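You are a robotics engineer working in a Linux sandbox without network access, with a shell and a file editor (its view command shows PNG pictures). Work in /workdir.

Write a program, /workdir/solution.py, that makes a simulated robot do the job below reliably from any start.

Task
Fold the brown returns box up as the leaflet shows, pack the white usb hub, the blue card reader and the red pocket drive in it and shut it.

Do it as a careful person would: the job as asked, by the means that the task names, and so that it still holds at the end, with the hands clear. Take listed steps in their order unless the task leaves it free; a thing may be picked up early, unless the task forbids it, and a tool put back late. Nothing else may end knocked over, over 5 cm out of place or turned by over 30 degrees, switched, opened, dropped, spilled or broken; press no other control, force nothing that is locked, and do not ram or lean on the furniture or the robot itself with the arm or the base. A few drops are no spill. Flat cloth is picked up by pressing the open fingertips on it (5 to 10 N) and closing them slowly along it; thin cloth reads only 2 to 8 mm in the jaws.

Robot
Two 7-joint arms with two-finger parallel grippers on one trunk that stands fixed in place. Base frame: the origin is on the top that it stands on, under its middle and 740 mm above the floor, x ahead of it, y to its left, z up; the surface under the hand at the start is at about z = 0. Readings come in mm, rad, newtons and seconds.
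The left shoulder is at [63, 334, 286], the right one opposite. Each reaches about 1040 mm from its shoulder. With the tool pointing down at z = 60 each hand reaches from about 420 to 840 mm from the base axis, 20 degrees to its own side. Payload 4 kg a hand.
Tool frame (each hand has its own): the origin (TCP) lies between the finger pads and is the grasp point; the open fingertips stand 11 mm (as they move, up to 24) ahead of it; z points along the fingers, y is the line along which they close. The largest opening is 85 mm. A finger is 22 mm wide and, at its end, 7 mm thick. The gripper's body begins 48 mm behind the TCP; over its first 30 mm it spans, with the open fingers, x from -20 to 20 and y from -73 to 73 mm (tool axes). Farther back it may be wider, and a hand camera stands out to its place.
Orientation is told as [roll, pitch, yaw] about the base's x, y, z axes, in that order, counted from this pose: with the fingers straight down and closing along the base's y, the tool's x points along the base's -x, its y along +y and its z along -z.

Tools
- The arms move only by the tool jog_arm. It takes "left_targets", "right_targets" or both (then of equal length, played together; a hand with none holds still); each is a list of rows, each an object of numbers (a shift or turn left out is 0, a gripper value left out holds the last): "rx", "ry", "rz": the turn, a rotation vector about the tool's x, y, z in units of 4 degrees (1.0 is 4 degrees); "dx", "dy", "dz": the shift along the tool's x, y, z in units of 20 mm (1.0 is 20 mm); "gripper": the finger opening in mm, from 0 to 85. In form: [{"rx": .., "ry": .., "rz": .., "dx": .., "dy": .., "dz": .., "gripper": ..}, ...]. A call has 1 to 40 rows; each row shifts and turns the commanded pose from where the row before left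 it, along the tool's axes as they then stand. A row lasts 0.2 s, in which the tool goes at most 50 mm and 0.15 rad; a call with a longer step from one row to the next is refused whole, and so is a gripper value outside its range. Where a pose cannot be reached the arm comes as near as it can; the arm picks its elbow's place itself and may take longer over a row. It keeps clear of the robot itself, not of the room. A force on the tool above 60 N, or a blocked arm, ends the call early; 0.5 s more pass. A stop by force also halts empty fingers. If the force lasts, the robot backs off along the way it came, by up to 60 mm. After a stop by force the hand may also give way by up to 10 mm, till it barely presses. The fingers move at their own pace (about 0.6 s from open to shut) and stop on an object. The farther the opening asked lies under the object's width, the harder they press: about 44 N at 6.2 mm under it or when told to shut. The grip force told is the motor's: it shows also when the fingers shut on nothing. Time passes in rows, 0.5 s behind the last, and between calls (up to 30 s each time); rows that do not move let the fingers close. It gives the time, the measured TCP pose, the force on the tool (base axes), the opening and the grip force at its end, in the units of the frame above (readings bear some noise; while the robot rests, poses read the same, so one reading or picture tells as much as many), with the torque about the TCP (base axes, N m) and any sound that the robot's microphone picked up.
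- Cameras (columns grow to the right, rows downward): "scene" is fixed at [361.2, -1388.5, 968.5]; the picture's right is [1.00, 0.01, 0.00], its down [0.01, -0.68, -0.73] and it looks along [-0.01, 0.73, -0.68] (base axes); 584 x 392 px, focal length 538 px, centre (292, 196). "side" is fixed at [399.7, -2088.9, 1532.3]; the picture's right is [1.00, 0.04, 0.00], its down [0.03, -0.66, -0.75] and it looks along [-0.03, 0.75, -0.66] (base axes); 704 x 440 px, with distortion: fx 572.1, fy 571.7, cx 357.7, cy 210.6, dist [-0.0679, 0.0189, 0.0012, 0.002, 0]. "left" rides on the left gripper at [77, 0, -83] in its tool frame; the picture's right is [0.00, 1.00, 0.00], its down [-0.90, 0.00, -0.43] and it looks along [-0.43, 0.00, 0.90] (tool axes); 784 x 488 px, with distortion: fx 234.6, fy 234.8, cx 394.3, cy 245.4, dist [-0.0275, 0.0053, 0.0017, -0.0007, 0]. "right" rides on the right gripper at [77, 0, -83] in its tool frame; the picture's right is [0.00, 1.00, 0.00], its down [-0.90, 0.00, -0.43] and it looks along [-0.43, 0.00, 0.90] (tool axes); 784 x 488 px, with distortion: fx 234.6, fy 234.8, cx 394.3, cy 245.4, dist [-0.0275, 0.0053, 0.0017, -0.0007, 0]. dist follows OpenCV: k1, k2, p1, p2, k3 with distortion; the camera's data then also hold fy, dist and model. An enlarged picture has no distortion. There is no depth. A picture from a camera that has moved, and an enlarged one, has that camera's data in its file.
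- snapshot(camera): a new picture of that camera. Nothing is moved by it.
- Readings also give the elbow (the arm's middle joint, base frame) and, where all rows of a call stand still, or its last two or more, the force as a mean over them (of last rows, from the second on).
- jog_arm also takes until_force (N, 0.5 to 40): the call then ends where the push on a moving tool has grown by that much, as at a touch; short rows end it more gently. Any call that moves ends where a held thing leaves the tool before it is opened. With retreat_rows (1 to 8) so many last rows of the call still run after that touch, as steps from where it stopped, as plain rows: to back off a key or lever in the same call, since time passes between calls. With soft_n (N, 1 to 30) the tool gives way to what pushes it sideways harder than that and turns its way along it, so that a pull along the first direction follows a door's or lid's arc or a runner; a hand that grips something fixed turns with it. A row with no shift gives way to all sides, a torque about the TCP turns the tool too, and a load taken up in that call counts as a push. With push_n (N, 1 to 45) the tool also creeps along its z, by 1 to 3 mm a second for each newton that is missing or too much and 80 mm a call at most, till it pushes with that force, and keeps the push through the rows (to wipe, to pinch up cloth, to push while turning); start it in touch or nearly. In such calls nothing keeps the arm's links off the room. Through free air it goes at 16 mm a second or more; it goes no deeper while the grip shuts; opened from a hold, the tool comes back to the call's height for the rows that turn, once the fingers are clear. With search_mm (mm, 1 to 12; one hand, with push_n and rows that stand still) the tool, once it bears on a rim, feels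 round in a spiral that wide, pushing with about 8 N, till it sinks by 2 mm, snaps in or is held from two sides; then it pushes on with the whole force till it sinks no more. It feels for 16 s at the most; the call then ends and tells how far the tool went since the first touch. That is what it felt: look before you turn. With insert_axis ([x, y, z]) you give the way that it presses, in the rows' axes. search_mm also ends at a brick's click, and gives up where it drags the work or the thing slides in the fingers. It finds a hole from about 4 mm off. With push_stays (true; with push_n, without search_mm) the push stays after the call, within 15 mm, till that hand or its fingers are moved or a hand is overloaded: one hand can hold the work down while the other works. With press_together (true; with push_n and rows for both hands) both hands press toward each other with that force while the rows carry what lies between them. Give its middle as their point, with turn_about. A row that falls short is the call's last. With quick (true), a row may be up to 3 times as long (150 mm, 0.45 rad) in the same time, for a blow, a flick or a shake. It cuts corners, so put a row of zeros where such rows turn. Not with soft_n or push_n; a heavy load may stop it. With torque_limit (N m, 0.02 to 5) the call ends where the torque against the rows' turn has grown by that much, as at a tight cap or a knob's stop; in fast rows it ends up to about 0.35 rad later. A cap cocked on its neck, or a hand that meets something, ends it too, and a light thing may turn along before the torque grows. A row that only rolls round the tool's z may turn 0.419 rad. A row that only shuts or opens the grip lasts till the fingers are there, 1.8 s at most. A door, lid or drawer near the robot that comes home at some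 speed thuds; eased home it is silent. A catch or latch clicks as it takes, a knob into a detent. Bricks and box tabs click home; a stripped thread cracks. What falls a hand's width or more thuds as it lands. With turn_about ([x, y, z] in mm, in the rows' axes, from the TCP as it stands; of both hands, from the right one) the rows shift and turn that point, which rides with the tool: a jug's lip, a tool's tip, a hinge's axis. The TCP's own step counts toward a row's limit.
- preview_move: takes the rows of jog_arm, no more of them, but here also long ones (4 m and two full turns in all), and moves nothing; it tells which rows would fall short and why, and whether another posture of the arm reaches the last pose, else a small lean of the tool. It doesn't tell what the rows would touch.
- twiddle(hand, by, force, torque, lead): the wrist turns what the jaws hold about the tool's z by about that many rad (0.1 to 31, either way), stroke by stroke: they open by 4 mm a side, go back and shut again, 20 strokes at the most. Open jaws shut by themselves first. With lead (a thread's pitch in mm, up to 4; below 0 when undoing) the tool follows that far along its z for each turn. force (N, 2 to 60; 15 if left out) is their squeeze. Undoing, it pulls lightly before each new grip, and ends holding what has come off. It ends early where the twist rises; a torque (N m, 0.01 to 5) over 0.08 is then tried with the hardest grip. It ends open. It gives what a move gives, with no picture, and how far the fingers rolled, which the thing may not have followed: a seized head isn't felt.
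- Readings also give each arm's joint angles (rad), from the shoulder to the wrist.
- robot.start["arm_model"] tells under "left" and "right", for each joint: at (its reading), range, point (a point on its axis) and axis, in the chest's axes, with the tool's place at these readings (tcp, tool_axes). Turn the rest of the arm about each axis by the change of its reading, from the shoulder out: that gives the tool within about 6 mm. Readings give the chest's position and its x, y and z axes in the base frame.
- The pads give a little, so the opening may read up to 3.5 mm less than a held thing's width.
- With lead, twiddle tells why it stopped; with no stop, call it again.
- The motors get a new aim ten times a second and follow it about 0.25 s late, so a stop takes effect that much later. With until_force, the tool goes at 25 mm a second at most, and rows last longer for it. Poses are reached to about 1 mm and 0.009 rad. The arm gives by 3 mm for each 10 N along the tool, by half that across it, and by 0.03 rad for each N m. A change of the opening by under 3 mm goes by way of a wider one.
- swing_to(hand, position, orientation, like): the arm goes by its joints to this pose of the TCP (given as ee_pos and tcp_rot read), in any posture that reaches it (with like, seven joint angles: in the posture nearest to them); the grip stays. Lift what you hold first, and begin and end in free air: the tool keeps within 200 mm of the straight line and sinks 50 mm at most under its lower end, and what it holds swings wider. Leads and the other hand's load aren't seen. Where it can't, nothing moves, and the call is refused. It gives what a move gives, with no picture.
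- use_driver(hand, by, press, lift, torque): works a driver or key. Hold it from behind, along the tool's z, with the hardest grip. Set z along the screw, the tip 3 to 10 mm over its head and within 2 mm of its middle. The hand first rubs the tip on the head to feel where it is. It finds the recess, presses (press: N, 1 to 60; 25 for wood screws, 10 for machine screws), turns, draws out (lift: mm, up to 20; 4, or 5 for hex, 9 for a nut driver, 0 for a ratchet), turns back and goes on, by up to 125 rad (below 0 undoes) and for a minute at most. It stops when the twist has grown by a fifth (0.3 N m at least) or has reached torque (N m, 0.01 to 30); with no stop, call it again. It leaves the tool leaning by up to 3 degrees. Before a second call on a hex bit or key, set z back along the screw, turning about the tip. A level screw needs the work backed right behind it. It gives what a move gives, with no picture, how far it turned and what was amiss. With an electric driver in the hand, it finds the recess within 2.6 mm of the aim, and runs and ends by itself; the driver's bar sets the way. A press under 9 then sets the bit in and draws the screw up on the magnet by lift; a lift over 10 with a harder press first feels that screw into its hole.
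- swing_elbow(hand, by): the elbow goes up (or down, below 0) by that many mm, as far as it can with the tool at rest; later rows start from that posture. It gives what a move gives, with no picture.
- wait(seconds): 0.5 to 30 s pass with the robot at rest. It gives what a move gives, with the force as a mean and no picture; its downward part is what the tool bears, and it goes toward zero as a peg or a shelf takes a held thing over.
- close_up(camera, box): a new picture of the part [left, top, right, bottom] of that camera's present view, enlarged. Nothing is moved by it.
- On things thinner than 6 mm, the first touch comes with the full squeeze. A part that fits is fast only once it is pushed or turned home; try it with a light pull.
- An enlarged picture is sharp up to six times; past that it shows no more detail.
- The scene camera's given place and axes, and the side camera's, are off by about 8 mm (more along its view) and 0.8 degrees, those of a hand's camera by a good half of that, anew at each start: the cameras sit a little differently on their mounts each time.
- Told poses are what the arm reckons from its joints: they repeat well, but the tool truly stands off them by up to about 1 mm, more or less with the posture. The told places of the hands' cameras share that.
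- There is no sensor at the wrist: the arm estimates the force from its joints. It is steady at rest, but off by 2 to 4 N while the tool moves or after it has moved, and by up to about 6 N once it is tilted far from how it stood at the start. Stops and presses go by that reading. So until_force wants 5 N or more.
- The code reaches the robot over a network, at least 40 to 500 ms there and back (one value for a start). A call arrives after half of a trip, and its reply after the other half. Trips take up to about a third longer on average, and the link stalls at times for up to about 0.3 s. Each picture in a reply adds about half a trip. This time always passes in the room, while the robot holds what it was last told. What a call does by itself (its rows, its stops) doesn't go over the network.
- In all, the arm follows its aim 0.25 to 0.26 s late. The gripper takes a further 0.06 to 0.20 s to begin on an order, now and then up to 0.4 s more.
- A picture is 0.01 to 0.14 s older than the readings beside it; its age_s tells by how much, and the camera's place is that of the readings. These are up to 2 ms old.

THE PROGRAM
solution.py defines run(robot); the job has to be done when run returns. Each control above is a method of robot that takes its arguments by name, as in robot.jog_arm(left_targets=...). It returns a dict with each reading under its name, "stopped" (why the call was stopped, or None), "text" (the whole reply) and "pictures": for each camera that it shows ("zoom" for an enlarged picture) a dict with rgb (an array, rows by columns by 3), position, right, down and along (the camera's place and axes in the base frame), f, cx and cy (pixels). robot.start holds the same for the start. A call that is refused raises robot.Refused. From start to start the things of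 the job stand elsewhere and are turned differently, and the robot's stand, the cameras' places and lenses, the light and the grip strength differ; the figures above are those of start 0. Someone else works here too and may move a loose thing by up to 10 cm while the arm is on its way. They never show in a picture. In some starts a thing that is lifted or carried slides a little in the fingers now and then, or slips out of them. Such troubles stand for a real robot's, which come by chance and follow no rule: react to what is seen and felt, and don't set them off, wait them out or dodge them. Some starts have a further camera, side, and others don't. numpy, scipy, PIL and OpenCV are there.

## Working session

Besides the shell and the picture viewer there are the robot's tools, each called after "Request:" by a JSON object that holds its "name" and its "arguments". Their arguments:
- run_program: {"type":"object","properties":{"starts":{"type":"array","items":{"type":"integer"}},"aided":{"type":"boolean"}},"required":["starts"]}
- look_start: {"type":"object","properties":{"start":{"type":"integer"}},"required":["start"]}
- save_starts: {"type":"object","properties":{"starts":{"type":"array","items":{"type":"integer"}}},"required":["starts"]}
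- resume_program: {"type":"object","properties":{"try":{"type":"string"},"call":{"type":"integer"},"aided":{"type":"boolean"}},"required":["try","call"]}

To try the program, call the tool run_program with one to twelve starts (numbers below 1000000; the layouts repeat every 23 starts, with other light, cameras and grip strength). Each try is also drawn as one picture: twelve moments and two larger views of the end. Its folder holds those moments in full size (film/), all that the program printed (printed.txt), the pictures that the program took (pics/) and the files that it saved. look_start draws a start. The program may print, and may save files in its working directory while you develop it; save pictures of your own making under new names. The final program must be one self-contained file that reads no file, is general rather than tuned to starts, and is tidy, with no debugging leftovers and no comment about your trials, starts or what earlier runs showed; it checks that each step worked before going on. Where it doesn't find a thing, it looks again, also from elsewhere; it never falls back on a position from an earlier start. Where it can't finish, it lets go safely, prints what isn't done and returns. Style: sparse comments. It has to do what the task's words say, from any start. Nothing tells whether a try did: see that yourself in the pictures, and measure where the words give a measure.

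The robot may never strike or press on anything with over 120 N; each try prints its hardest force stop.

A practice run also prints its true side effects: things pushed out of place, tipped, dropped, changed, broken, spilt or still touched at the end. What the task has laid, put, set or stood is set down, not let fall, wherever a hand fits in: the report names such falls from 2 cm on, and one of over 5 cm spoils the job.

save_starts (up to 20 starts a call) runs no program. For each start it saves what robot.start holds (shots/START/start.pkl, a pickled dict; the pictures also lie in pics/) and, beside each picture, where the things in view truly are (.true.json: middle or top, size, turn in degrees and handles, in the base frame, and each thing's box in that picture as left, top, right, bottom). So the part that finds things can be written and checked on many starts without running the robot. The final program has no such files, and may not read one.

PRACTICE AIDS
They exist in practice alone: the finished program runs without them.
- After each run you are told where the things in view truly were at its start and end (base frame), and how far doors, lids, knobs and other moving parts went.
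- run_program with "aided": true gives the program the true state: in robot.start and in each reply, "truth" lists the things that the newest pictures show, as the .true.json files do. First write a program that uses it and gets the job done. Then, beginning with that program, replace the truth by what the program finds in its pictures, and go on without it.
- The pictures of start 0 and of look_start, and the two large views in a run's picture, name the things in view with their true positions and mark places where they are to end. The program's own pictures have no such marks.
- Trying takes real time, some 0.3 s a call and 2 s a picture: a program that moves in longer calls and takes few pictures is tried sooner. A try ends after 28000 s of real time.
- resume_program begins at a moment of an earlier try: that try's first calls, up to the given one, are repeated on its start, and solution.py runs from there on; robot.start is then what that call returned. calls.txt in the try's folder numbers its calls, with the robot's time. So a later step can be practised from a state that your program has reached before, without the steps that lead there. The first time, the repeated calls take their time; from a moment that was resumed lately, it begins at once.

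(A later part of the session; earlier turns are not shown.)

```bash
cd /workdir; cp -r src bak/src_063; cat src/a_geom.py src/b_arm.py src/c_blank.py
```

```text
import re
from contextlib import suppress
from functools import partial
from itertools import islice, product

import cv2
import numpy as np
from scipy.sparse import coo_matrix
from scipy.sparse.csgraph import dijkstra
from scipy.spatial import cKDTree
from scipy.spatial.transform import Rotation as Rot

HANDS = ('left', 'right')
EX, EY, EZ = np.eye(3)
TOOL_DOWN = np.diag([-1., 1., -1.])


class Failed(Exception):
    pass


def unit(v):
    v = np.asarray(v, float)
    return v / np.linalg.norm(v, axis=-1, keepdims=True)


def rigid(R, p):
    T = np.eye(4)
    T[:3, :3], T[:3, 3] = R, p
    return T


def shift(x=0., y=0., z=0.):
    return rigid(np.eye(3), (x, y, z))


def turn(axis, deg, about=(0., 0., 0.)):
    R = cv2.Rodrigues(unit(axis) * np.radians(deg))[0]
    return rigid(R, about - R @ np.asarray(about, float))


def flat(x, y, yaw):
    return shift(x, y) @ turn(EZ, yaw)


def raised(T, height):
    return shift(z=height) @ T


def yaw_of(T):
    return np.degrees(np.arctan2(T[1, 0], T[0, 0]))


def apply(T, P):
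    return np.asarray(P, float) @ T[:3, :3].T + T[:3, 3]


def inv(T):
    return rigid(T[:3, :3].T, -T[:3, :3].T @ T[:3, 3])


def tool(p, z, x):
    z = unit(z)
    x = unit(np.asarray(x, float) - z * (z @ np.asarray(x, float)))
    return rigid(np.stack([x, np.cross(z, x), z], 1), p)


def apart(A, B):
    return np.linalg.norm(B[:3, 3] - A[:3, 3]), Rot.from_matrix(A[:3, :3].T @ B[:3, :3]).magnitude()


def between(A, B, n):
    spin = Rot.from_matrix(A[:3, :3].T @ B[:3, :3]).as_rotvec()
    return [rigid(A[:3, :3] @ cv2.Rodrigues(spin * t)[0], A[:3, 3] + (B[:3, 3] - A[:3, 3]) * t)
            for t in np.arange(1, n + 1) / n]


def tip(opening):
    """How far the fingertips stand ahead of the TCP."""
    return np.sqrt(57.5 ** 2 - (37 - (85.4 - opening) / 2) ** 2) - 33.3


def segment_distance(P, a, b):
    a, d = np.asarray(a, float), np.subtract(b, a)
    t = np.clip((P - a) @ d / (d @ d), 0, 1)
    return np.linalg.norm(P - a - t[..., None] * d, axis=-1)


def block_distance(P, frame, low, high):
    local = apply(inv(frame), P)
    return np.linalg.norm(local - np.clip(local, low, high), axis=-1)


def sphere_gap(A, r, B, s):
    """Least gap between each set of balls A (..., k, 3) and the balls B (n, 3)."""
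    far = np.sum(A * A, -1)[..., None] + np.sum(B * B, -1) - 2 * A @ B.T
    return (np.sqrt(np.maximum(far, 0)) - r[:, None] - s).min((-1, -2))


def other(hand):
    return HANDS[hand == 'left']


def hand_spheres(opening):
    """Rows of x, y, z, radius in the tool frame."""
    half, ahead = opening / 2, tip(opening)
    balls = [(0, 0, -70, 30), (0, 0, -110, 43), (0, 0, -150, 45), (0, 0, -195, 47), (0, 0, -240, 47),
             (85, 0, -97, 22), (55, 0, -108, 14), (-45, 0, -105, 30), (56, -24, -168, 26), (56, 24, -168, 26)]
    for s in (-1, 1):
        balls += [(0, s * (half + 4), ahead - 13, 12), (0, s * (half + 12), ahead - 40, 19),
                  (0, s * (34 + .22 * opening), -48, 23)]
    return np.array(balls, float)


def placed_spheres(poses, opening):
    balls = hand_spheres(opening)
    return balls[:, :3] @ poses[..., :3, :3].swapaxes(-1, -2) + poses[..., None, :3, 3], balls[:, 3]


class Arm:
    LINKS = [(1, 3, t, 50) for t in (0, .17, .34, .5, .67, .84, 1)] + \
            [(3, 5, t, 47) for t in (.2, .4, .6, .8, 1)] + [(0, 1, t, 48) for t in (-1.1, -.6, 0, .5)]

    def __init__(self, model, chest):
        self.at = np.array(model['at'])
        self.low, self.high = np.array(model['range']).T
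        self.points = np.array(model['point'] + [model['tcp']]) + chest
        self.axes = unit(model['axis'])
        self.tool_axes = Rot.from_matrix(np.array(model['tool_axes']).T).as_matrix()
        self.skew = np.array([np.cross(np.eye(3), a) for a in self.axes])
        self.skew2 = self.skew @ self.skew
        self.base = self.points[0] * (1, 1, 0)

    def forward(self, q):
        d = (q - self.at)[..., None, None]
        E = np.eye(3) + np.sin(d) * self.skew + (1 - np.cos(d)) * self.skew2
        P, A, R = np.empty((len(q), 8, 3)), np.empty((len(q), 7, 3)), np.eye(3)
        P[:, 0] = self.points[0]
        for i in range(7):
            A[:, i] = R @ self.axes[i]
            R = R @ E[:, i]
            P[:, i + 1] = P[:, i] + R @ (self.points[i + 1] - self.points[i])
        return P, A, R @ self.tool_axes

    def pose(self, q):
        P, _, R = self.forward(q[None])
        return rigid(R[0], P[0, 7])

    def inverse(self, q, T, steps):
        """Least joint motion to the poses T, as the arm's own control does it; the last joint is left free."""
        q, miss, live = q.copy(), np.zeros(len(q)), np.arange(len(q))
        low, high = np.append(self.low[:6] + .08, -99), np.append(self.high[:6] - .08, 99)
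        for _ in range(steps):
            P, A, R = self.forward(q[live])
            e = np.hstack([(T[live, :3, 3] - P[:, 7]) / 300,
                           Rot.from_matrix(T[live, :3, :3] @ R.transpose(0, 2, 1)).as_rotvec()])
            miss[live] = np.linalg.norm(e, axis=1)
            go = miss[live] > 3e-3
            live, P, A, e = live[go], P[go], A[go], e[go]
            if not len(live):
                break
            e /= np.maximum(1, miss[live] / .6)[:, None]
            J = np.concatenate([np.cross(A, P[:, 7:] - P[:, :7]) / 300, A], 2)
            dq = J @ np.linalg.solve(J.transpose(0, 2, 1) @ J + 2e-3 * np.eye(6), e[..., None])
            q[live] = np.clip(q[live] + dq[..., 0], low, high)
        return q, miss

    def seed(self, T, swivel):
        wrist = T[:, :3, 3] - 310 * T[:, :3, 2] - self.base
        sense = self.axes[0, 2]
        q = np.tile([0, .6, 0, 1.4, 0, 1.1, 0], (len(T), 1))
        q[:, 0] = sense * (np.arctan2(wrist[:, 1], wrist[:, 0]) + swivel * .7)
        q[:, 2], q[:, 4] = -sense * swivel, sense * swivel * .5
        for _ in range(2):
            _, A, R = self.forward(q)
            x, want = R[:, :, 0], T[:, :3, 0]
            q[:, 6] += np.arctan2(np.sum(np.cross(x, want) * A[:, 6], 1), np.sum(x * want, 1))
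        return q

    def follow(self, paths, swivel=0., start=None):
        """Joint angles along paths (n, steps, 4, 4), and the room that each leaves to the joints' ends."""
        q = self.seed(paths[:, 0], swivel) if start is None else np.tile(start, (len(paths), 1))
        Q, alive = np.zeros(paths.shape[:2] + (7,)), np.ones(len(paths), bool)
        for i in range(paths.shape[1]):
            if alive.any():
                q[alive], miss = self.inverse(q[alive], paths[alive, i], 8 if i else 25)
                alive[alive] = miss < .01
            Q[:, i] = q
        if start is None:
            Q[..., 6] -= np.round((Q[..., 6].max(1) + Q[..., 6].min(1)) / (4 * np.pi))[:, None] * 2 * np.pi
        room = np.minimum(Q - self.low - (0, 0, 0, .25, 0, 0, 0), self.high - Q).min((1, 2))
        return Q, np.where(alive, room, -9)

    def spheres(self, q, opening):
        """Centres (..., k, 3) and radii (k) of the balls that stand for the hand and the arm."""
        P, _, R = self.forward(q.reshape(-1, 7))
        balls = hand_spheres(opening)
        hand = P[:, 7:] + balls[:, :3] @ R.transpose(0, 2, 1)
        links = np.stack([P[:, a] + t * (P[:, b] - P[:, a]) for a, b, t, _ in self.LINKS], 1)
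        centres = np.concatenate([hand, links], 1)
        return centres.reshape(q.shape[:-1] + (-1, 3)), np.append(balls[:, 3], [l[3] for l in self.LINKS])


MAST = [((0, 0, 0), (0, 0, 50), 52), ((-100, 0, 85), (50, 0, 85), 42), ((0, 0, 100), (-130, 0, 700), 30),
        ((-110, -30, 730), (-110, 30, 730), 65)]


def leaflet_distance(P, frame):
    x, y, z = np.moveaxis(apply(inv(frame), P), -1, 0)
    across = np.stack([y, z], -1)
    side = np.minimum(segment_distance(across, (-97, 0), (60, 265)), segment_distance(across, (97, 0), (60, 265)))
    side = np.where((y < 97) & (z < (y + 97) * 1.69), 0, side)
    return np.hypot(np.maximum(np.abs(x) - 210, 0), side)


BOARD = 3.


def mirrored(points, s):
    return [(s * x, y) for x, y in points]


def symmetric(half):
    return half + mirrored(half[::-1], -1)


def make_panels():
    """name: parent, a point of the crease, the way outward, outline; all in the flat blank."""
    panels = {
        'base': (None, (0, 0), (0, 1), symmetric([(96.5, -81.5), (96.5, 81.5)])),
        'front': ('base', (0, -81.5), (0, -1), symmetric([(96.5, -81.5), (96.5, -134.5)])),
        'rim': ('front', (0, -134.5), (0, -1), symmetric([(96.5, -134.5), (96.5, -141.2)])),
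        'inner': ('rim', (0, -141.2), (0, -1), symmetric([(94, -141.2), (91.5, -193.2)])),
        'back': ('base', (0, 81.5), (0, 1), symmetric([(96.5, 81.5), (96.5, 134.6)])),
        'lid': ('back', (0, 134.6), (0, 1), symmetric([(92, 134.6), (92, 287.8)])),
        'flap': ('lid', (0, 287.8), (0, 1), symmetric([(87, 287.8), (76, 331.6)]))}
    for s in (-1, 1):
        panels['side', s] = ('base', (s * 96.5, 0), (s, 0),
                             mirrored([(96.5, -78), (150, -78), (150, 78), (96.5, 78)], s))
        panels['wing', s] = ('lid', (s * 92, 227), (s, 0),
                             mirrored([(92, 141), (100, 143), (110, 150), (119, 160), (128, 175), (137, 192), (137, 265),
                                       (92, 282.5)], s))
        for e in (-1, 1):
            panels['ear', s, e] = (('side', s), (s * 123, e * 78), (0, e),
                                   mirrored([(100, e * 78), (149, e * 78), (147.7, e * 119), (138.5, e * 138),
                                             (100.3, e * 138)], s))
    return panels


PANELS = make_panels()
FLAT = dict.fromkeys(PANELS, 0.)
BOUNDS = {name: ((*np.min(panel[3], 0), 0), (*np.max(panel[3], 0), BOARD)) for name, panel in PANELS.items()}


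def crease_turn(name, deg):
    _, point, out, _ = PANELS[name]
    return turn(np.cross((*out, 0), EZ), deg, (*point, BOARD / 2))


def panel_frame(name, folds):
    """Takes points of the flat blank to where that panel's points are with these folds."""
    if name == 'base':
        return np.eye(4)
    return panel_frame(PANELS[name][0], folds) @ crease_turn(name, folds.get(name, 0.))


def panel_gap(C, r, names, box, folds, fingers=False):
    """Least gap between a hand's balls (..., k, 3) and the panels; the fingers count only if asked for."""
    counted = r > (0 if fingers else 20)
    gap = np.full(C.shape[:-2], 99.)
    for name in names:
        distance = block_distance(C[..., counted, :], box @ panel_frame(name, folds), *BOUNDS[name])
        gap = np.minimum(gap, (distance - r[counted]).min(-1) + (-10 if fingers else 15))
    return gap


def outline_points(folds):
    """Points along the edges of all panels."""
    points = []
    for name, (*_, outline) in PANELS.items():
        for a, b in zip(outline, outline[1:] + outline[:1]):
            edge = np.linspace((*a, 0), (*b, 0), 1 + int(np.hypot(*np.subtract(a, b)) / 45), endpoint=False)
            points.append(apply(panel_frame(name, folds), edge))
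    return np.concatenate(points)


# length, width, height, and the item's place in the box
ITEMS = {'red pocket drive': (85, 50, 16, (-39, -6)), 'blue card reader': (70, 42, 17, (45, -6)),
         'white usb hub': (95, 32, 18, (0, 52))}


def footprint(name):
    length, width, *_ = ITEMS[name]
    return np.array([(x * length, y * width, 0) for x in (-.5, -.25, 0, .25, .5) for y in (-.5, 0, .5)])
```

```bash
cd /workdir; cat src/d_cell.py; cat dev.py
```

```text
SAFE = 25
NOWHERE = np.full((1, 3), 1e4)


class Cell:
    """The robot, with what is known of the room around it."""

    def __init__(self, robot):
        self.robot = robot
        self.state = dict(robot.start)
        self.arms = {h: Arm(robot.start['arm_model'][h], robot.start['chest position']) for h in HANDS}
        self.aim = {h: self.pose(h) for h in HANDS}
        self.asked = dict.fromkeys(HANDS, 85)
        self.table = self.wall = self.leaflet = self.box = None
        self.folds, self.items = dict(FLAT), {}
        self.clicks = 0
        self.shunned = []

    def note(self, reply):
        self.state.update(reply)
        self.clicks += reply['text'].count('click')
        return reply

    def pose(self, hand):
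        R = Rot.from_euler('xyz', self.state[hand + '_tcp_rot']).as_matrix() @ TOOL_DOWN
        return rigid(R, self.state[hand + '_ee_pos'])

    def joints(self, hand):
        return np.array(self.state[hand + '_joint angles'])

    def force(self, hand):
        return np.array(self.state[hand + '_ft_force'])

    def opening(self, hand):
        return self.state[hand + '_opening']

    def rows(self, hand, way):
        rows = []
        for a, b in zip([self.aim[hand]] + way, way):
            d = inv(a) @ b
            values = [*d[:3, 3] / 20, *np.degrees(Rot.from_matrix(d[:3, :3]).as_rotvec()) / 4]
            rows.append(dict(zip(('dx', 'dy', 'dz', 'rx', 'ry', 'rz'), map(float, values))))
        return rows

    def attempt(self, hand, way, opening=None, pace=(30, .12), holding=False, **options):
        """Takes the hand through the poses; tells why it stopped early, if it did."""
        way, steps, grips = list(way), [], []
        for i, (a, b) in enumerate(zip([self.aim[hand]] + way, way)):
            length, angle = apart(a, b)
            part = between(a, b, max(1, int(np.ceil(max(length / pace[0], angle / pace[1])))))
            steps += part
            grips += [None if opening is None else float(np.resize(opening, len(way))[i])] * len(part)
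        while steps:
            rows = self.rows(hand, steps[:40])
            for row, grip in zip(rows, grips):
                if grip is not None and grip != self.asked[hand] or grip is not None and row is rows[0]:
                    row['gripper'] = self.asked[hand] = grip
            reply = self.note(self.robot.jog_arm(**{hand + '_targets': rows}, **options))
            stopped = reply['stopped'] or ('out of reach' if 'out of reach' in reply['text'] else None)
            self.aim[hand] = self.pose(hand) if stopped or holding or 'push_n' in options else steps[len(rows) - 1]
            if stopped and (holding or 'left the tool' not in stopped):
                return stopped
            if stopped:
                done = max(0, int(re.search(r'row (\d+)', stopped + ' row 2').group(1)) - 1)
                return self.attempt(hand, steps[done:], None if opening is None else grips[done:], pace, **options)
            steps, grips = steps[40:], grips[40:]

    def move(self, hand, way, *args, **options):
        stopped = self.attempt(hand, way, *args, **options)
        if stopped:
            raise Failed('the %s hand was stopped: %s' % (hand, stopped[:80]))

    def grip(self, hand, opening):
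        if opening != self.asked[hand]:
            self.move(hand, [self.aim[hand]], opening)
        return self.opening(hand)

    def wait(self, seconds):
        self.note(self.robot.wait(seconds=float(seconds)))

    def touch(self, hand, T):
        """Comes down onto what lies under the pose; tells how much higher than expected it is."""
        self.move(hand, [raised(T, 25), raised(T, 5)])
        if not self.attempt(hand, [raised(T, -10)], pace=(1.5, .1), until_force=5):
            raise Failed('nothing felt under the %s hand' % hand)
        return self.pose(hand)[2, 3] - T[2, 3]

    def downward(self, hand):
        return (self.aim[hand][:3, :3].T @ -EZ).tolist()

    def press(self, hand, force, stays=True):
        return self.attempt(hand, [self.aim[hand]] * 8, push_n=force, push_stays=stays, insert_axis=self.downward(hand))

    def drag(self, hand, way, force):
        """Presses on what lies under the first pose and takes it along the others."""
        self.touch(hand, way[0])
        self.press(hand, force, stays=False)
        self.move(hand, way[1:], pace=(10, .05), push_n=force, insert_axis=self.downward(hand))

    def give(self, hand):
        """The shift that makes up for how far the arm gives under its present load."""
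        return shift(*self.aim[hand][:3, 3] - self.pose(hand)[:3, 3])

    def leave(self, hand, height=45):
        T = raised(self.pose(hand), height)
        self.move(hand, [T, T @ shift(z=-55)])

    def swing(self, hand, T, q):
        turned = Rot.from_matrix(T[:3, :3] @ TOOL_DOWN).as_euler('xyz')
        try:
            reply = self.note(self.robot.swing_to(hand=hand, position=T[:3, 3].tolist(), orientation=turned.tolist(),
                                                  like=q.tolist()))
        except self.robot.Refused:
            return self.move(hand, [*map(self.arms[hand].pose, np.linspace(self.joints(hand), q, 9)[1:-1]), T])
        self.aim[hand] = self.pose(hand) if reply['stopped'] else T
        if reply['stopped']:
            raise Failed('the %s arm was stopped on its way' % hand)

    def table_gap(self, P):
        frame, half = self.table
        return (half - np.abs(apply(inv(frame), P)[..., :2])).min(-1)

    def room_gap(self, hand, C, r):
        """Least gap between an arm's balls and the table, what may stand beyond it, the wall, the leaflet and the
        robot's own stand."""
        C, r = C[..., :-4, :], r[:-4]
        own, second = self.arms[hand].base, self.arms[other(hand)].base
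        gaps = [segment_distance(C, a, b) - r - size for a, b, size in MAST + [(second, second + 290 * EZ, 57)]]
        gaps += [segment_distance(C[..., :16, :], own, own + 290 * EZ) - r[:16] - 60, (C[..., 2] - r + 15)[..., r > 20]]
        if self.leaflet is not None:
            gaps += [leaflet_distance(C, self.leaflet) - r, self.wall[1] - C[..., :2] @ self.wall[0] - r,
                     np.maximum(self.table_gap(C) + 250, C[..., 2] - 260) - r]
        return np.min([gap.min(-1) for gap in gaps], 0)

    def balls(self, hand):
        return self.arms[hand].spheres(self.joints(hand), self.opening(hand))

    def mutual(self, hand, Q, opening):
        return sphere_gap(*self.arms[hand].spheres(Q, opening), *self.balls(other(hand)))

    def free_space(self, hand, Q):
        """Least gap between the arm at the joint angles Q and everything else."""
        C, r = self.arms[hand].spheres(Q, self.opening(hand))
        gaps = [self.room_gap(hand, C, r), self.mutual(hand, Q, self.opening(hand)) - 8, (C[..., :16, 2] - r[:16]).min(-1) - 25]
        if self.box is not None:
            gaps.append(panel_gap(C[..., :16, :], r[:16], PANELS, self.box, self.folds, fingers=True))
        return np.min(gaps, 0)

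    def rate(self, hand, ways, opening, panels=(), swivels=(0, -.6, .6)):
        """Joint angles and margin in mm for each way, once for each place of the elbow."""
        paths = np.concatenate([ways] * len(swivels))
        Q, room = self.arms[hand].follow(paths, np.repeat(swivels, len(ways)))
        margin = np.minimum(room * 150, 35)
        good = margin > 0
        if good.any():
            C, r = self.arms[hand].spheres(Q[good], opening)
            gap = np.minimum(self.room_gap(hand, C, r), panel_gap(C[..., :16, :], r[:16], panels, self.box, self.folds))
            margin[good] = np.minimum(margin[good], gap.min(1))
        margin -= np.repeat(np.abs(swivels), len(ways)) * 3
        for q in (q for whose, q in self.shunned if whose == hand):
            margin = np.where(np.abs(Q[:, 0] - q)[:, :6].max(1) < .4, np.minimum(margin, 3.5), margin)
        return Q, margin

    def can_swing(self, hand, a, b):
        """Whether the way by the joints from a to b is free, or at least nowhere tighter than at its ends."""
        length = np.abs(b - a)[:6].max() + np.abs(b - a)[6] / 4
        t = np.linspace(0, 1, 4 + int(length / .07))
        Q = a + (b - a) * t[:, None]
        tcp = self.arms[hand].forward(Q)[0][:, 7]
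        if tcp[:, 2].min() < min(tcp[0, 2], tcp[-1, 2]) - 35 or segment_distance(tcp, tcp[0], tcp[-1] + 1e-3).max() > 150:
            return False
        gap = self.free_space(hand, Q)
        needed = np.minimum(SAFE, np.minimum(gap[0] + 40 * length * t, gap[-1] + 40 * length * (1 - t)))
        return bool((gap > needed - 3).all())

    def route(self, hand, a, b):
        """Postures between a and b, from two trees that grow toward each other; None if none are found."""
        if self.can_swing(hand, a, b):
            return []
        arm, rng = self.arms[hand], np.random.default_rng(1)
        trees, needed = [[[a]], [[b]]], np.clip(self.free_space(hand, np.array([a, b])).min() - 12, 15, SAFE + 10)
        for i in range(900):
            mine, theirs = trees[i % 2], trees[1 - i % 2]
            branch = mine[rng.integers(len(mine)) * (rng.random() < .7)]
            q = branch[-1] + ((b, a)[i % 2] - branch[-1]) * rng.uniform(0, .7, 7) * rng.integers(2)
            q = q + rng.normal(0, rng.uniform(0, .1 + i / 2500), 7)
            aside = shift(*rng.normal(0, 25 + i / 10, 2), 200 * rng.random() ** 1.5)
            Q, room = arm.follow((aside @ arm.pose(q))[None, None], start=q)
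            q = Q[0, 0]
            if room[0] < .08 or self.free_space(hand, Q[0])[0] < needed or not self.can_swing(hand, branch[-1], q):
                continue
            mine.append(branch + [q])
            for rest in sorted(theirs, key=lambda r: np.abs(r[-1] - q).max() + len(r) / 3)[:3]:
                if self.can_swing(hand, q, rest[-1]):
                    way = (mine[-1] + rest[::-1])[::-1 if i % 2 else 1]
                    for k in range(len(way) - 2, 0, -1):
                        if self.can_swing(hand, way[k - 1], way[k + 1]):
                            del way[k]
                    return way[1:-1]

    def travel(self, hand, T, q, alone=False):
        """Goes to the pose T in the posture q by a free way, for which the other arm may have to draw back."""
        vias = self.route(hand, self.joints(hand), q)
        if vias is None and not alone:
            self.make_way(other(hand), np.linspace(self.joints(hand), q, 8), 150, alone=True)
            vias = self.route(hand, self.joints(hand), q)
        if vias is None or self.mutual(hand, q, self.opening(hand)) < 5:
            self.shunned.append((hand, q))
            raise Failed('no free way for the %s hand' % hand)
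        for via in vias:
            self.swing(hand, self.arms[hand].pose(via), via)
        self.swing(hand, T, q)

    def make_way(self, hand, postures, wanted=50, points=NOWHERE, alone=False):
        """Takes the hand to a near place that is clear of these postures of the other arm, and of these points."""
        arm, now = self.arms[hand], self.joints(hand)
        D, s = self.arms[other(hand)].spheres(np.array(postures), 85)

        def clearance(q):
            C, r = arm.spheres(q, 85)
            return np.min([(cKDTree(points).query(C)[0] - r).min(-1), *(sphere_gap(C, r, balls, s) for balls in D)], 0)

        if clearance(now) > wanted * .6:
            return
        Q = np.array([(now[0] + swing, lean, 0, bend, 0, min(np.pi - lean - bend, 1.8), now[6])
                      for swing in np.arange(-3, 3.1, .25) for lean in (-.4, -.1, .2, .5) for bend in (1, 1.35, 1.7, 2.05)])
        gap = np.minimum(clearance(Q), wanted)
        safe = np.minimum(self.free_space(hand, Q), 200 * np.minimum(Q - arm.low, arm.high - Q)[:, 0])
        merit = np.where(safe > 15, gap + np.minimum(safe, 60) - 12 * np.abs(Q - now).max(1), -1e3)
        order = np.argsort(-merit)
        if merit.max() < -999:
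            raise Failed('the %s hand cannot make way' % hand)
        best = next((i for i in order[merit[order] > merit.max() - (60 if alone else 20)][:60]
                     if self.can_swing(hand, now, Q[i])), order[0])
        self.travel(hand, arm.pose(Q[best]), Q[best], alone)

    def travel_both(self, goals):
        first = max(HANDS, key=lambda h: self.mutual(h, goals[h][1], self.opening(h)))
        self.make_way(other(first), [goals[first][1]], 30)
        self.travel(first, *goals[first])
        self.travel(other(first), *goals[other(first)])
        if apart(self.aim[first], goals[first][0])[0] > 1:
            self.travel(first, *goals[first], alone=True)

    def choose(self, ways, opening, panels=(), costs=0., hands=HANDS):
        """The best of the ways for one hand: its merit, the hand, the way's number and the joint angles along it."""
        best = None
        for hand in hands:
            Q, margin = self.rate(hand, ways, opening, panels)
            merit = margin - 2 * np.abs(Q[:, 0] - self.joints(hand)).max(1) - np.resize(costs, len(Q))
            merit -= np.clip(30 - self.mutual(hand, Q[:, 0], opening), 0, 60) / 5
            i = np.argmax(np.where(margin > 3, merit, -np.inf))
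            if margin[i] > 3 and (best is None or merit[i] > best[0]):
                best = merit[i], hand, i % len(ways), Q[i]
        return best

    def begin(self, hand, T, Q, opening, points=NOWHERE):
        """Clears the way Q of the other arm and goes to its first pose T."""
        self.make_way(other(hand), Q, points=points)
        self.grip(hand, opening)
        self.travel(hand, T, Q[0])
try: np
except NameError: import numpy as np

import pickle, base64, time, traceback
np.set_printoptions(precision=1,suppress=True,linewidth=200)
KEY={'front wall':'front','wall top':'rim','inner wall':'inner','back wall':'back','lid':'lid','lid flap':'flap'}
for _s,_n in((1,'right'),(-1,'left')):
    KEY[_n+' side']=('side',_s);KEY[_n+' lid wing']=('wing',_s);KEY[_n+' front ear']=('ear',_s,-1);KEY[_n+' back ear']=('ear',_s,1)
def short(k): return k if isinstance(k,str) else k[0]+''.join('-+'[a>0] for a in k[1:])
def xyy(T): return '(%.0f %.0f %.1f)'%(T[0,3],T[1,3],yaw_of(T))
def fl(t,z=0): return shift(z=z)@flat(*t['centre'][:2],t['yaw'])
KEEP=('table','wall','leaflet','box','folds','items','asked','clicks','mounts','tints','expected','truth')
def terr(T,t,sym=360):
    d=numbers(T)-numbers(fl(t)); d[2]=(d[2]+sym/2)%sym-sym/2; return '[%.1f %.1f %.1f]'%tuple(d)
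NAMES=[]
np.set_printoptions(legacy='1.25')
class Dev:
    truth=None; told={}; shots=[]; t0=time.time()
    def say(s,*a): print('#%d t%.0f r%.0f'%(s.robot._n-1,s.state['time'],time.time()-s.t0),*a,flush=True)
    def note(s,rep):
        super().note(rep); s.eat(rep)
        if 'as much as was asked' in (rep.get('stopped') or '') and 'heard' not in rep['text']: return rep
        ex=[l for l in rep.get('text','').split('\n') if 'heard' in l or 'reach' in l]
        if rep.get('stopped') or ex: s.say('  !',(rep.get('stopped') or '')[:90],' '.join(ex)[:200])
        return rep
    def attempt(s,hand,way,*a,**k):
        way=list(way); a0=s.aim[hand]; r=super().attempt(hand,way,*a,**k); d=apart(way[-1],s.pose(hand))
        if not r and 'push_n' not in k and d[0]>4 and np.linalg.norm(s.force(hand))<4: s.say('    drift %.1f mm %.1f deg'%(d[0],np.degrees(d[1])),'over %.0f mm %.0f deg'%(apart(a0,way[-1])[0],np.degrees(apart(a0,way[-1])[1])),traceback.extract_stack()[-3].name,s.joints(hand))
        return r
    def eat(s,rep):
        if s.truth is None: s.truth={}
        t=rep.get('truth')
        if t:
            for a in (t['things'] if isinstance(t,dict) else t): s.truth[a['name'].replace('brown returns box ','')]=a
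    def true_box(s): return fl(s.truth['brown returns box'])
    def true_folds(s): return {KEY.get(k,k):v['now'] for k,v in s.truth.items() if 'now' in v}
    def news(s):
        if 'brown returns box' not in s.truth: return ''
        new={k:v for k,v in s.true_folds().items() if abs(v-s.told.get(k,0))>1.5}; s.told={**s.told,**new}
        return 'true '+xyy(s.true_box())+' '+' '.join('%s=%.0f'%(short(k),v) for k,v in new.items())
    def e(s,T,name='brown returns box'): return 'err'+terr(T,s.truth[name],180 if name in ITEMS else 360) if name in s.truth else xyy(T)
    def shoot(s,hand):
        v=super().shoot(hand); v.n=s.robot._n-1
        s.shots.append(dict(n=s.robot._n-1,hand=hand,state={k:x for k,x in s.state.items() if k.startswith(HANDS)},truth=dict(s.truth),
                            box=s.box,folds=dict(s.folds),items=dict(s.items),mount=s.mounts[hand].copy(),tint=list(s.tints[hand]),table=s.table,leaflet=s.leaflet,
                            why=[f.name for f in traceback.extract_stack()[-8:-1]]))
        pickle.dump((s.robot.start['arm_model'],s.shots),open('shots.pkl','wb'))
        s.lastview=v
        return v
    def trace(s,tag,h,*a):
        a=[round(float(x),1) if isinstance(x,float) else x for x in a]
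        if h is None: return s.say(tag,*a)
        if PEEK and s.truth.get('brown returns box'): s.note(s.robot.snapshot(camera='scene'))
        I=inv(s.box); T=I@s.pose(h); tp=apply(T,(0,0,tip(s.opening(h))))
        s.say('   ',tag,*a,h[0],'tip',tp,'F',I[:3,:3]@s.force(h),'op',s.opening(h),s.news() if PEEK else '')
    def bring(s,steps,places):
        k=NAMES.index(steps[0].name); s.say('== step',k,short(steps[0].name),'place',xyy(places[0]))
        if k==getattr(s,'stop',None): raise SystemExit
        pickle.dump((k,places,{a:getattr(s,a) for a in KEEP if hasattr(s,a)}),open('state_%d.pkl'%(s.robot._n-1),'wb'))
        return super().bring(steps,places)
    def calibrate(s,scales):
        if max(s.folds.values())>20: return True
        s.say('calibrate: box',s.e(s.box),'wall',s.wall,'leaflet',s.e(s.leaflet,'box leaflet'))
        v=super().calibrate(scales); s.say('calibrated',len(v),s.e(s.box),*s.mounts.values()); return v
    def survey(s):
        super().survey()
        s.say('surveyed table',xyy(s.table[0]),s.table[1],'wall',s.wall,'leaflet',s.e(s.leaflet,'box leaflet'),*[s.e(T,n) for n,T in s.items.items()])
    def overlook(s):
        f0=dict(s.folds); ex=dict(s.expected); super().overlook(); tf=s.true_folds()
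        off=['%s %.0f/%.0f'%(short(k),v,tf.get(k,np.nan)) for k,v in s.folds.items() if k in ex or abs(v-tf.get(k,v))>6 or (not tf and abs(v-f0[k])>3)]
        s.say('  look',s.e(s.box),BOX.verdict([s.lastview],s.box_numbers()),*off,'|',s.news())
    def glance(s,hand):
        try: T=super().glance(hand); s.say('  glance',hand[0],s.e(T),'held',s.e(s.box),BOX.verdict([s.lastview],s.box_numbers(),5)); return T
        except Failed: s.say('  glance NO',hand[0],'held',s.e(s.box),BOX.verdict([s.lastview],s.box_numbers(),5)); raise
    def spot(s,name,hand):
        r=super().spot(name,hand); s.say('  spot',name.split()[0],r,s.e(s.items[name],name),SHAPES[name].verdict([s.lastview],numbers(s.items[name]))); return r
    def hunt(s,first=None):
        lost=[n for n in ITEMS if n not in s.items]
        if lost: s.say('  hunt',lost)
        super().hunt(first)
        if lost: s.say('  hunted',*[s.e(s.items[n],n) for n in lost])
def dev_run(robot,cls):
    x=cls(robot); x.eat(robot.start); steps=leaflet_steps(); NAMES[:]=[f.name for f in steps]
    try:
        if RESUME:
            k,places,d=pickle.loads(base64.b64decode(RESUME[min(RESUME,key=lambda t:abs(t-robot.start['time']))])); x.__dict__.update(d); x.earlier=x.folds; steps=steps[k:]; x.eat(robot.start)
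            if 'exp' in globals(): return exp(x,steps,places)
        else:
            x.survey(); places=x.plan(steps); x.say('plan',*[xyy(p) for p,q in zip(places,[None]+places) if p is not q])
        x.stop=STOP and NAMES.index(steps[0].name)+STOP; x.work(steps,places); x.say('DONE')
    except Failed as e: x.say('FAILED',e); x.retreat()
    except SystemExit: x.say('STOP')
    x.say('memory',__import__('resource').getrusage(0).ru_maxrss//1000,'cpu %.0f'%time.process_time())
```

```bash
cd /workdir; cat src/e_folds.py
```

```text
def leaning(tilt, azimuth, spin=0):
    """Tool axes with the body leaning toward the azimuth; with no spin, the camera is on its upper side."""
    return turn(EZ, azimuth) @ turn(EY, tilt) @ rigid(TOOL_DOWN, (0, 0, 0)) @ turn(EZ, spin)


def touching(point, axes, toward, opening=0):
    """Pose in which the part of the fingertips that is farthest in the given direction lies at the point."""
    d = axes[:3, :3].T @ toward
    corner = np.where(np.abs(d[:2]) > .02, np.sign(d[:2]), 0) * (11, opening / 2 + 7)
    return shift(*point) @ axes @ shift(-corner[0], -corner[1], -tip(opening))


def crease_frame(name, along):
    """On the crease of the flat panel: x outward, z up."""
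    _, point, out, _ = PANELS[name]
    place = np.where(out, point, along)
    return shift(*place, BOARD / 2) @ turn(EZ, np.degrees(np.arctan2(out[1], out[0])))


def presses(points, height=BOARD):
    """Ways for shut fingers onto these points of a level face, and what speaks against each."""
    choices = [(0, 0, s) for s in range(0, 360, 90)] + [(t, a, 0) for t in (15, 30, 45) for a in range(0, 360, 30)] + \
              [(30, a, 180) for a in range(0, 360, 30)]
    poses = [touching((*point, height), leaning(*choice), -EZ) for choice in choices for point in points]
    return [[raised(T, 45) @ shift(z=-55), T] for T in poses], [c[0] / 3 + i for c in choices for i in range(len(points))]


def wall_grips(alongs, leans):
    """Ways onto the double front wall, and what speaks against each."""
    poses = [shift(along, -78.2, 54) @ turn(EY, lean) @ leaning(0, 0, spin) @ shift(z=8 + .25 * abs(lean))
             for along in alongs for lean in leans for spin in (0, 180)]
    return [[T @ shift(z=-75), T] for T in poses], [abs(T[0, 3]) / 15 for T in poses]


def item_grips(name):
    """Ways onto an item, and what speaks against each; the first six fit into the box."""
    (length, width, *_), ways, costs = ITEMS[name], [], []
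    for off, lean, spin in product((0, 1, -1), (0, 20, -20, 40, -40, 55, -55), (0, 180)):
        T = touching((0, 0, 2.5), turn(EY, lean) @ leaning(0, 0, spin), -EZ, width)
        T[0, 3] = (T[2, 3] - 9) * np.tan(np.radians(lean)) + off * (length / 2 - 22)
        ways.append([raised(T, 35) @ shift(z=-55), T])
        costs.append(abs(lean) / 2.5 + 10 * abs(off))
    return np.array(ways), np.array(costs)


class Scoop:
    """Poses, in a crease's frame, that raise a flat panel: one finger lifts its edge by friction, the other gets
    under it and pushes it round."""
    OPENING, LIFT = 40, 9.

    def __init__(self, length, spin, first, lean=15, outside=10):
        self.length, self.spin, self.first, self.lean, self.outside = length, spin, first, lean, outside
        self.half = self.OPENING / 2 + 3.5
        self.lifted = np.degrees(self.LIFT / length)
        self.roll = np.degrees((self.LIFT - 1.5) / (2 * self.half))

    def pose(self, angle, radius, finger, depth, yaw=0., roll=0., lean=0.):
        point = apply(turn(-EY, angle), (radius, 0, -BOARD / 2)) + EY * finger * self.first * self.half
        return shift(*point) @ turn(EY, lean) @ turn(EX, roll * self.first) @ turn(EZ, yaw * self.first) @ \
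            shift(11, -finger * self.first * self.half, tip(self.OPENING) - depth) @ leaning(0, 0, self.spin)

    def at_edge(self, inset):
        return self.pose(0, self.length - inset, 1, 0, 5)

    def lift(self, inset):
        radius = self.length - inset
        way = [self.pose(self.lifted * t, radius, 1, 0, 5, self.roll * max(0, t * 1.2 - .2)) for t in (.17, .6, 1)]
        return way + [self.pose(self.lifted, radius, 1, 0, 0, self.roll),
                      self.pose(self.lifted, radius, -1, self.LIFT - 1.5, -4, self.roll)]

    def push(self, angle, inset=0.):
        t = np.clip((angle - self.lifted) / 25, 0, 1)
        depth = np.interp(angle, (45, 70), (self.LIFT - 1.5, 13))
        if angle + self.lean >= 90:
            return self.pose(angle, self.length - depth, -1, 0, lean=self.lean)
        radius = self.length - inset * np.interp(angle, (25, 55), (1, 0))
        return self.pose(angle, radius, -1, depth, -4 * (1 - t), self.roll * (1 - t), self.lean * t)

    def angle(self, T):
        """How far the panel is round while the hand pushes it in this pose."""
        x, _, z = min((apply(T, (c, 0, tip(self.OPENING))) for c in (-11, 11)), key=lambda p: p[0])
        return np.degrees(np.arctan2(z, x) + BOARD / 2 / np.hypot(x, z))

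    def outline(self, last):
        way = [self.at_edge(-self.outside), self.lift(0)[-1]] + [self.push(a) for a in (40, (40 + last) / 2, last)]
        return [raised(way[0], 110)] + way + [raised(way[-1], 90)]


class Fold:
    """A step that one hand does while the other holds the box; its poses are in the box's frame."""
    opening, hold_opening, force, costs, panels = Scoop.OPENING, 0, 30, 0., ()

    def prepare(self, folds, variants, holds):
        """Keeps the holds that leave room for the panels and for the working hand."""
        self.folds, self.variants = dict(folds), variants
        self.ways = np.array([self.outline(v) for v in variants])
        self.costs = np.resize(self.costs, len(variants))
        holds, costs = map(np.array, holds)
        (A, r), (B, s) = placed_spheres(self.ways, self.opening), placed_spheres(holds, self.hold_opening)
        pairs = np.array([np.minimum(sphere_gap(B[:, -1], s, a.reshape(-1, 3), np.resize(r, a.size // 3)),
                                     sphere_gap(B[:, 0], s, a[[0, -1]].reshape(-1, 3), np.tile(r, 2))) for a in A])
        pairs = np.minimum(pairs - 8, panel_gap(B, s, PANELS, np.eye(4), folds).min(1))
        keep = pairs.max(0) > 3
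        self.holds, self.hold_costs, self.pairs = holds[keep], costs[keep], pairs[:, keep]

    def take_hold(self, job, hand, way):
        job.pin(hand, way[-1], self.force)

    def let_go(self, job, hand):
        job.leave(hand)

    def done(self, job):
        return job.folds[self.name] >= self.least


class EdgeFold(Fold):
    """Bends a panel well past its angle, since the crease springs back."""

    def __init__(self, name, folds):
        self.name = name
        kind, s = (name, 0) if name == 'flap' else name
        self.length, alongs, self.last, self.most, self.pause, self.least, rest, points = {
            'side': (53.5, (20, -10), 145, 150, 20, 82, 88, [(-s * 30, y) for y in (30, 60, -30)]),
            'wing': (45, (229,), 153, 168, 10, 89, 92, [(-s * 40, 220), (-s * 60, 220), (-s * 30, 160), (-s * 30, 265)]),
            'flap': (43.8, (0, 30, -30), 120, 135, 2, 58, 68, [(0, 200), (0, 170), (40, 190), (-40, 190)])}[kind]
        self.result = {name: rest, **{('ear', s, e): -20 for e in (-1, 1) if kind == 'side'}}
        self.prepare(folds, [(crease_frame(name, along), Scoop(self.length, spin, first))
                             for along in alongs for spin in (0, 180) for first in (1, -1)], presses(points))

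    def outline(self, variant):
        frame, scoop = variant
        return [frame @ T for T in scoop.outline(self.last)]

    def perform(self, job, hand, variant):
        crease, scoop = variant
        now, held = job.folds[self.name], job.pose(other(hand))[:2, 3]
        if now > self.least - 20:
            self.last = min(self.most, self.last + (self.result[self.name] - now) / .6)
        aim = min(self.last, 135)
        frame = job.scoop(hand, job.box @ crease, scoop, now, aim)
        while aim < self.last + 25:
            dragged = shift(*job.pose(other(hand))[:2, 3] - held, frame[2, 3] - BOARD / 2) @ job.box @ crease
            lack = self.last - scoop.angle(inv(dragged) @ job.pose(hand))
            job.trace('angle', hand, self.last - lack, aim)
            if lack < 2:
                break
            aim += min(1.3 * lack, 14)
            job.move(hand, [frame @ scoop.push(aim)], pace=(2, .05))
        job.wait(self.pause)
        job.trace('waited', hand)
        job.move(hand, [frame @ scoop.push(a) for a in np.linspace(aim, self.result[self.name] - 10, 6)], pace=(8, .1))
        job.leave(hand)


class EarFold(Fold):
    opening, force, costs, last, least = 45, 18, (0, 4, 4), 145, 70

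    def __init__(self, name, folds):
        self.name, self.result = name, {name: 85}
        _, s, e = name
        self.prepare(folds, [(spin, slant) for spin in (1, -1) for slant in (0, 15, -15)],
                     presses([(-s * 40, -e * 30), (0, 108), (0, 170), (0, 240), (0, -108), (0, -165)]))

    def way(self, variant, folds, angles):
        (spin, slant), (_, s, e) = variant, self.name
        grip = turn(EZ, slant, (s * 131, e * 122, 0)) @ tool((s * (131 + tip(3)), e * 122, BOARD / 2), -s * EX, spin * EY)
        side = min(folds['side', s], 88)
        return [panel_frame(self.name, {('side', s): side, self.name: a}) @ grip for a in angles]

    def outline(self, variant):
        way = self.way(variant, self.folds, (-20, 30, 70, 105, self.last, 90))
        return [way[0] @ shift(z=-80)] + way + [way[-1] @ shift(z=-80)]

    def perform(self, job, hand, variant):
        angles = [*np.linspace(job.folds[self.name], self.last, 30), *range(self.last - 5, 84, -5)]
        way = [job.box @ T for T in self.way(variant, job.folds, angles)]
        job.move(hand, [way[0] @ shift(z=-40), way[0]], pace=(15, .1))
        job.clasp(hand, BOARD)
        job.move(hand, way[1:30], pace=(15, .1))
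        job.trace('bent', hand)
        job.wait(6)
        job.move(hand, way[30:], pace=(15, .1))
        job.grip(hand, 25)
        job.move(hand, [way[-1] @ shift(z=-80)])


class FrontRaise(Fold):
    name, least, result = 'front', 30, {'front': 45, 'rim': 15, 'inner': 5}
    top = shift(0, 3) @ crease_frame('inner', 0)

    def __init__(self, folds):
        self.prepare(folds, [Scoop(55.2, spin, first, 5) for spin in (0, 180) for first in (1, -1)],
                     presses([(0, 20), (0, 0), (0, 35)]))

    def raising(self, scoop, wall):
        P = self.top[:3, 3]
        return shift(*apply(crease_turn('front', wall), P) - P) @ self.top @ scoop.push(wall + 45)

    def outline(self, scoop):
        way = [self.top @ T for T in scoop.outline(45)[:4]] + [self.raising(scoop, a) for a in (45, 85, 20)]
        return way + [raised(way[-1], 70)]

    def perform(self, job, hand, scoop):
        job.scoop(hand, job.box @ self.top, scoop, 0, 45)
        job.move(hand, [job.box @ self.raising(scoop, a) for a in range(5, 86, 5)], pace=(7, .1))
        job.trace('up', hand)
        job.move(hand, [job.box @ self.raising(scoop, a) for a in range(80, 19, -10)], pace=(12, .1))
        job.leave(hand)


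class FrontRoll(Fold):
    name, opening, force, last, result = 'rim', 0, 24, 155, {'front': 52, 'rim': 57, 'inner': 30}

    def __init__(self, folds):
        self.prepare(folds, [0, 180], presses([(0, 150), (0, 108), (0, 200), (0, 250)]))

    def rolling(self, spin, roll, front=90):
        rim = min(.8 * roll, 90)
        wall = panel_frame('inner', {'front': front, 'rim': rim, 'inner': roll - rim})
        axes = turn(-EX, np.interp(roll, (90, 160), (-5, 12))) @ leaning(0, -90, spin)
        gap = 11 * abs(axes[:3, 0] @ wall[:3, 2])
        P = apply(wall, (0, -141.2 - np.interp(roll, (45, 90, 180), (34, 39, 44)), -gap))
        return shift(*P) @ axes @ shift(z=-tip(self.opening))

    def creasing(self, spin, roll):
        """Close to the two creases, where a push bends the outer one and spares the inner one."""
        wall = panel_frame('inner', {'front': 90, 'rim': .85 * roll, 'inner': .15 * roll})
        axes = turn(-EX, np.interp(roll, (50, 110), (-5, 24))) @ leaning(0, -90, spin)
        return touching(apply(wall, (0, -151.2, 0)), axes, wall[:3, 2])

    def outline(self, spin):
        way = [shift(0, -45) @ self.rolling(spin, 15, 30), self.rolling(spin, 15, 30)]
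        way += [self.creasing(spin, 45), self.creasing(spin, 110), self.rolling(spin, self.last)]
        return [raised(way[0], 70)] + way + [shift(0, 15, 100) @ way[-1]]

    def perform(self, job, hand, spin):
        now = max(15, job.folds['rim'] + job.folds['inner'])
        raising = np.linspace((now, 30), (now + 13, 90), 9)
        job.move(hand, [job.box @ T for T in (self.outline(spin)[1], self.rolling(spin, *raising[0]))])
        job.move(hand, [job.box @ self.rolling(spin, *a) for a in raising[1:]], pace=(7, .1))
        job.move(hand, [job.box @ self.creasing(spin, now + 13)], pace=(5, .1))
        for roll in (roll for roll in (45, 60, 75, 90, 100, 110, 110) if roll > now + 13):
            job.move(hand, [job.give(hand) @ job.box @ self.creasing(spin, roll)], pace=(2, .04))
            if job.force(hand)[2] > 32:
                break
        job.trace('creased', hand)
        job.wait(6)
        # under load the fingers would stick on the rim
        job.move(hand, [job.box @ T for T in (self.creasing(spin, 80), self.rolling(spin, 80))], pace=(4, .06))
        job.trace('eased', hand)
        job.move(hand, [job.box @ self.rolling(spin, a) for a in range(85, self.last + 1, 5)], pace=(4, .1))
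        job.trace('rolled', hand)
        job.wait(3)
        job.move(hand, [job.box @ shift(0, 15, z) @ self.rolling(spin, self.last) for z in (10, 100)], pace=(12, .1))

    def done(self, job):
        return job.folds['rim'] + job.folds['inner'] > 76


class FrontPinch(Fold):
    name, opening, force, result = 'inner', 85, 24, {'front': 90, 'rim': 82, 'inner': 98}
    # the outer fingertip's y and z, the opening, the lean
    RAISE = [(-140, 36, 85, 30), (-115, 36, 85, 30), (-98, 45, 85, 30), (-82, 48, 85, 35)]
    CLOSE = [(-82, 48, width, 35) for width in (74, 63, 52, 40)]
    DOWN = [(-82, 42, 40, 18), (-82, 38, 40, 0), (-82, 29, 35, 0), (-82, 20, 29, 0), (-82, 9, 26, 0)]
    SHUT = [(-85, 13, 28, -7), (-85, 13, 20, -5), (-84, 13, 14, -2), (-83, 13, 0, 0), (-83, 13, 0, 3), (-83, 13, 0, 0)]

    def __init__(self, folds):
        self.prepare(folds, [0, 180], presses([(0, 150), (0, 200), (0, 250)]))

    def astride(self, spin, y, z, opening, lean):
        width = max(opening, 9)
        return shift(0, y, z) @ turn(EX, lean) @ shift(0, width / 2, tip(width)) @ leaning(0, 0, spin)

    def outline(self, spin):
        way = [self.astride(spin, *step) for step in (self.RAISE[0], self.RAISE[-1], self.DOWN[1], self.SHUT[0])]
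        return [raised(way[0], 80)] + way + [raised(way[-1], 110)]

    def perform(self, job, hand, spin):
        for steps, pace in (self.RAISE[:1], 20), (self.RAISE, 6), (self.CLOSE, 5), (self.DOWN, 4), (self.SHUT, 4):
            job.move(hand, [job.box @ self.astride(spin, *s) for s in steps], [s[2] for s in steps], pace=(pace, .04))
            job.trace('pinch', hand)
        job.wait(2)
        width = job.opening(hand)
        job.trace('pinched', hand)
        job.grip(hand, min(85, width + 18))
        job.move(hand, [job.box @ self.astride(spin, -83, 70, 0, 0)], pace=(12, .1))
        if width < 16 and job.clicks < 2:
            job.grip(hand, 0)
            job.touch(hand, job.box @ touching((0, -77, 56), leaning(0, 0, spin), -EZ))
            job.press(hand, 15, stays=False)
            job.trace('seated', hand)
        job.move(hand, [job.box @ self.outline(spin)[-1]])

    def done(self, job):
        return job.clicks > 0 and job.folds['front'] > 84 and job.folds['rim'] + job.folds['inner'] > 170


class LidRaise(Fold):
    name, hold_opening, result = 'back', 30, {'back': 45, 'lid': 17}

    def __init__(self, folds):
        self.prepare(folds, [(crease_frame('back', along), Scoop(207.8, spin, first, outside=32))
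                             for along in (0, 45, -45) for spin in (0, 180) for first in (1, -1)],
                     wall_grips((0, 45, -45), (0, 25, -25, 45, -45)))

    def pushing(self, variant, lid):
        frame, scoop = variant
        return raised(frame, 53.1) @ Scoop(153.2, scoop.spin, scoop.first).push(90 + lid)

    def outline(self, variant):
        frame, scoop = variant
        way = [frame @ T for T in scoop.outline(90)[:-1]] + [self.pushing(variant, 30)]
        return way + [shift(0, 45, 70) @ frame @ scoop.push(50)]

    def take_hold(self, job, hand, way):
        job.move(hand, way[1:])
        job.clasp(hand, 9.5)

    def let_go(self, job, hand):
        job.grip(hand, self.hold_opening)
        job.move(hand, [job.aim[hand] @ shift(z=-85)])

    def perform(self, job, hand, variant):
        crease, scoop = variant
        job.scoop(hand, job.box @ crease, scoop, 0, 50, preload=4)
        way = [crease @ scoop.push(a, 2) for a in range(53, 91, 3)] + [self.pushing(variant, a) for a in range(3, 31, 3)]
        job.move(hand, [job.box @ T for T in way], pace=(10, .05))
        job.trace('up', hand)
        job.wait(10)
        job.move(hand, [job.box @ T for T in way[::-2] + [shift(0, 45, z) @ way[0] for z in (0, 70)]], pace=(20, .1))

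    def done(self, job):
        return job.folds['back'] + job.folds['lid'] > 48


class LidShut(Fold):
    """One hand pushes the lid down; the other first keeps the box from sliding, then guides the flap in."""
    name, result = 'lid', {'back': 88, 'lid': 93, 'flap': 86}

    def __init__(self, folds):
        stops = [touching((0, -84, 35), turn(EY, roll) @ leaning(tilt, -90, spin), EY)
                 for tilt in (22, 32) for roll in (0, 20, -20) for spin in (0, 180)]
        self.prepare(folds, [(spin, lean) for spin in (0, 180) for lean in (10, 25)],
                     ([[shift(0, -25, 70) @ T, shift(0, 26, 35) @ T, T] for T in stops], np.zeros(len(stops))))

    def pushing(self, variant, total):
        spin, lean = variant
        lid = np.interp(total, (0, 76, 124, 200), (0, 22, 34, 110))
        frame = panel_frame('lid', {'back': total - lid, 'lid': lid})
        axes = leaning(np.interp(total, (60, 170), (lean + 10, lean - 5)), 90, spin)
        radius = np.interp(total, (90, 125, 135, 157), (128, 110, 110, 70))
        return touching(apply(frame, (0, 134.6 + radius, 0)), axes, frame[:3, 2], self.opening)

    def outline(self, variant):
        way = [self.pushing(variant, total) for total in (45, 90, 124, 150, 180)]
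        return [raised(way[0], 70)] + way + [raised(way[-1], 90)]

    def take_hold(self, job, hand, way):
        job.move(hand, [shift(*job.box[:3, 1] * -20) @ way[-1], way[-1]], pace=(10, .1))

    def perform(self, job, hand, variant):
        guide, stop = other(hand), job.aim[other(hand)]

        def lead(places, pace, firmly=False):
            give = job.give(guide) if firmly else np.eye(4)
            job.move(guide, [give @ shift(*job.box[:3, :3] @ (0, y + 84, z - 35)) @ stop for y, z in places], pace=(pace, .1))
            job.trace(places[-1], guide)

        job.move(hand, [job.box @ self.pushing(variant, a) for a in np.linspace(45, 158, 30)], pace=(12, .05))
        job.trace('hooked', hand)
        lead([(-115, 45), (-115, 108), (-105, 108)], 10)
        lead([(-90, 97), (-76, 89), (-64, 85)], 4)
        lead([(-62, 84)], 2, True)
        job.press(hand, 10)
        job.trace('pressed', hand)
        for inward, force in (-62, 16), (-56, 22):
            lead([(inward, 71)], 2, True)
            job.press(hand, force)
            job.trace('pressed', hand)
            if apply(job.pose(hand), tip(self.opening) * EZ)[2] < 72:
                break
        lead([(-100, 74)], 5)
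        job.aim[hand] = job.pose(hand)
        for _ in range(2):
            job.press(hand, 14)
        job.trace('shut', hand)
        job.wait(5)
        job.move(hand, [raised(job.aim[hand], 90)], pace=(8, .1))

    def done(self, job):
        return job.folds['back'] + job.folds['lid'] > 176


def leaflet_steps():
    makers = [partial(EdgeFold, ('side', s)) for s in (1, -1)]
    makers += [partial(EarFold, ('ear', s, e)) for e in (-1, 1) for s in (1, -1)]
    makers += [FrontRaise, FrontRoll, FrontPinch]
    makers += [partial(EdgeFold, name) for name in (('wing', 1), ('wing', -1), 'flap')] + [LidRaise, LidShut]
    folds, steps = dict(FLAT), []
    for make in makers:
        steps.append(make(folds))
        folds.update(steps[-1].result)
    return steps
```

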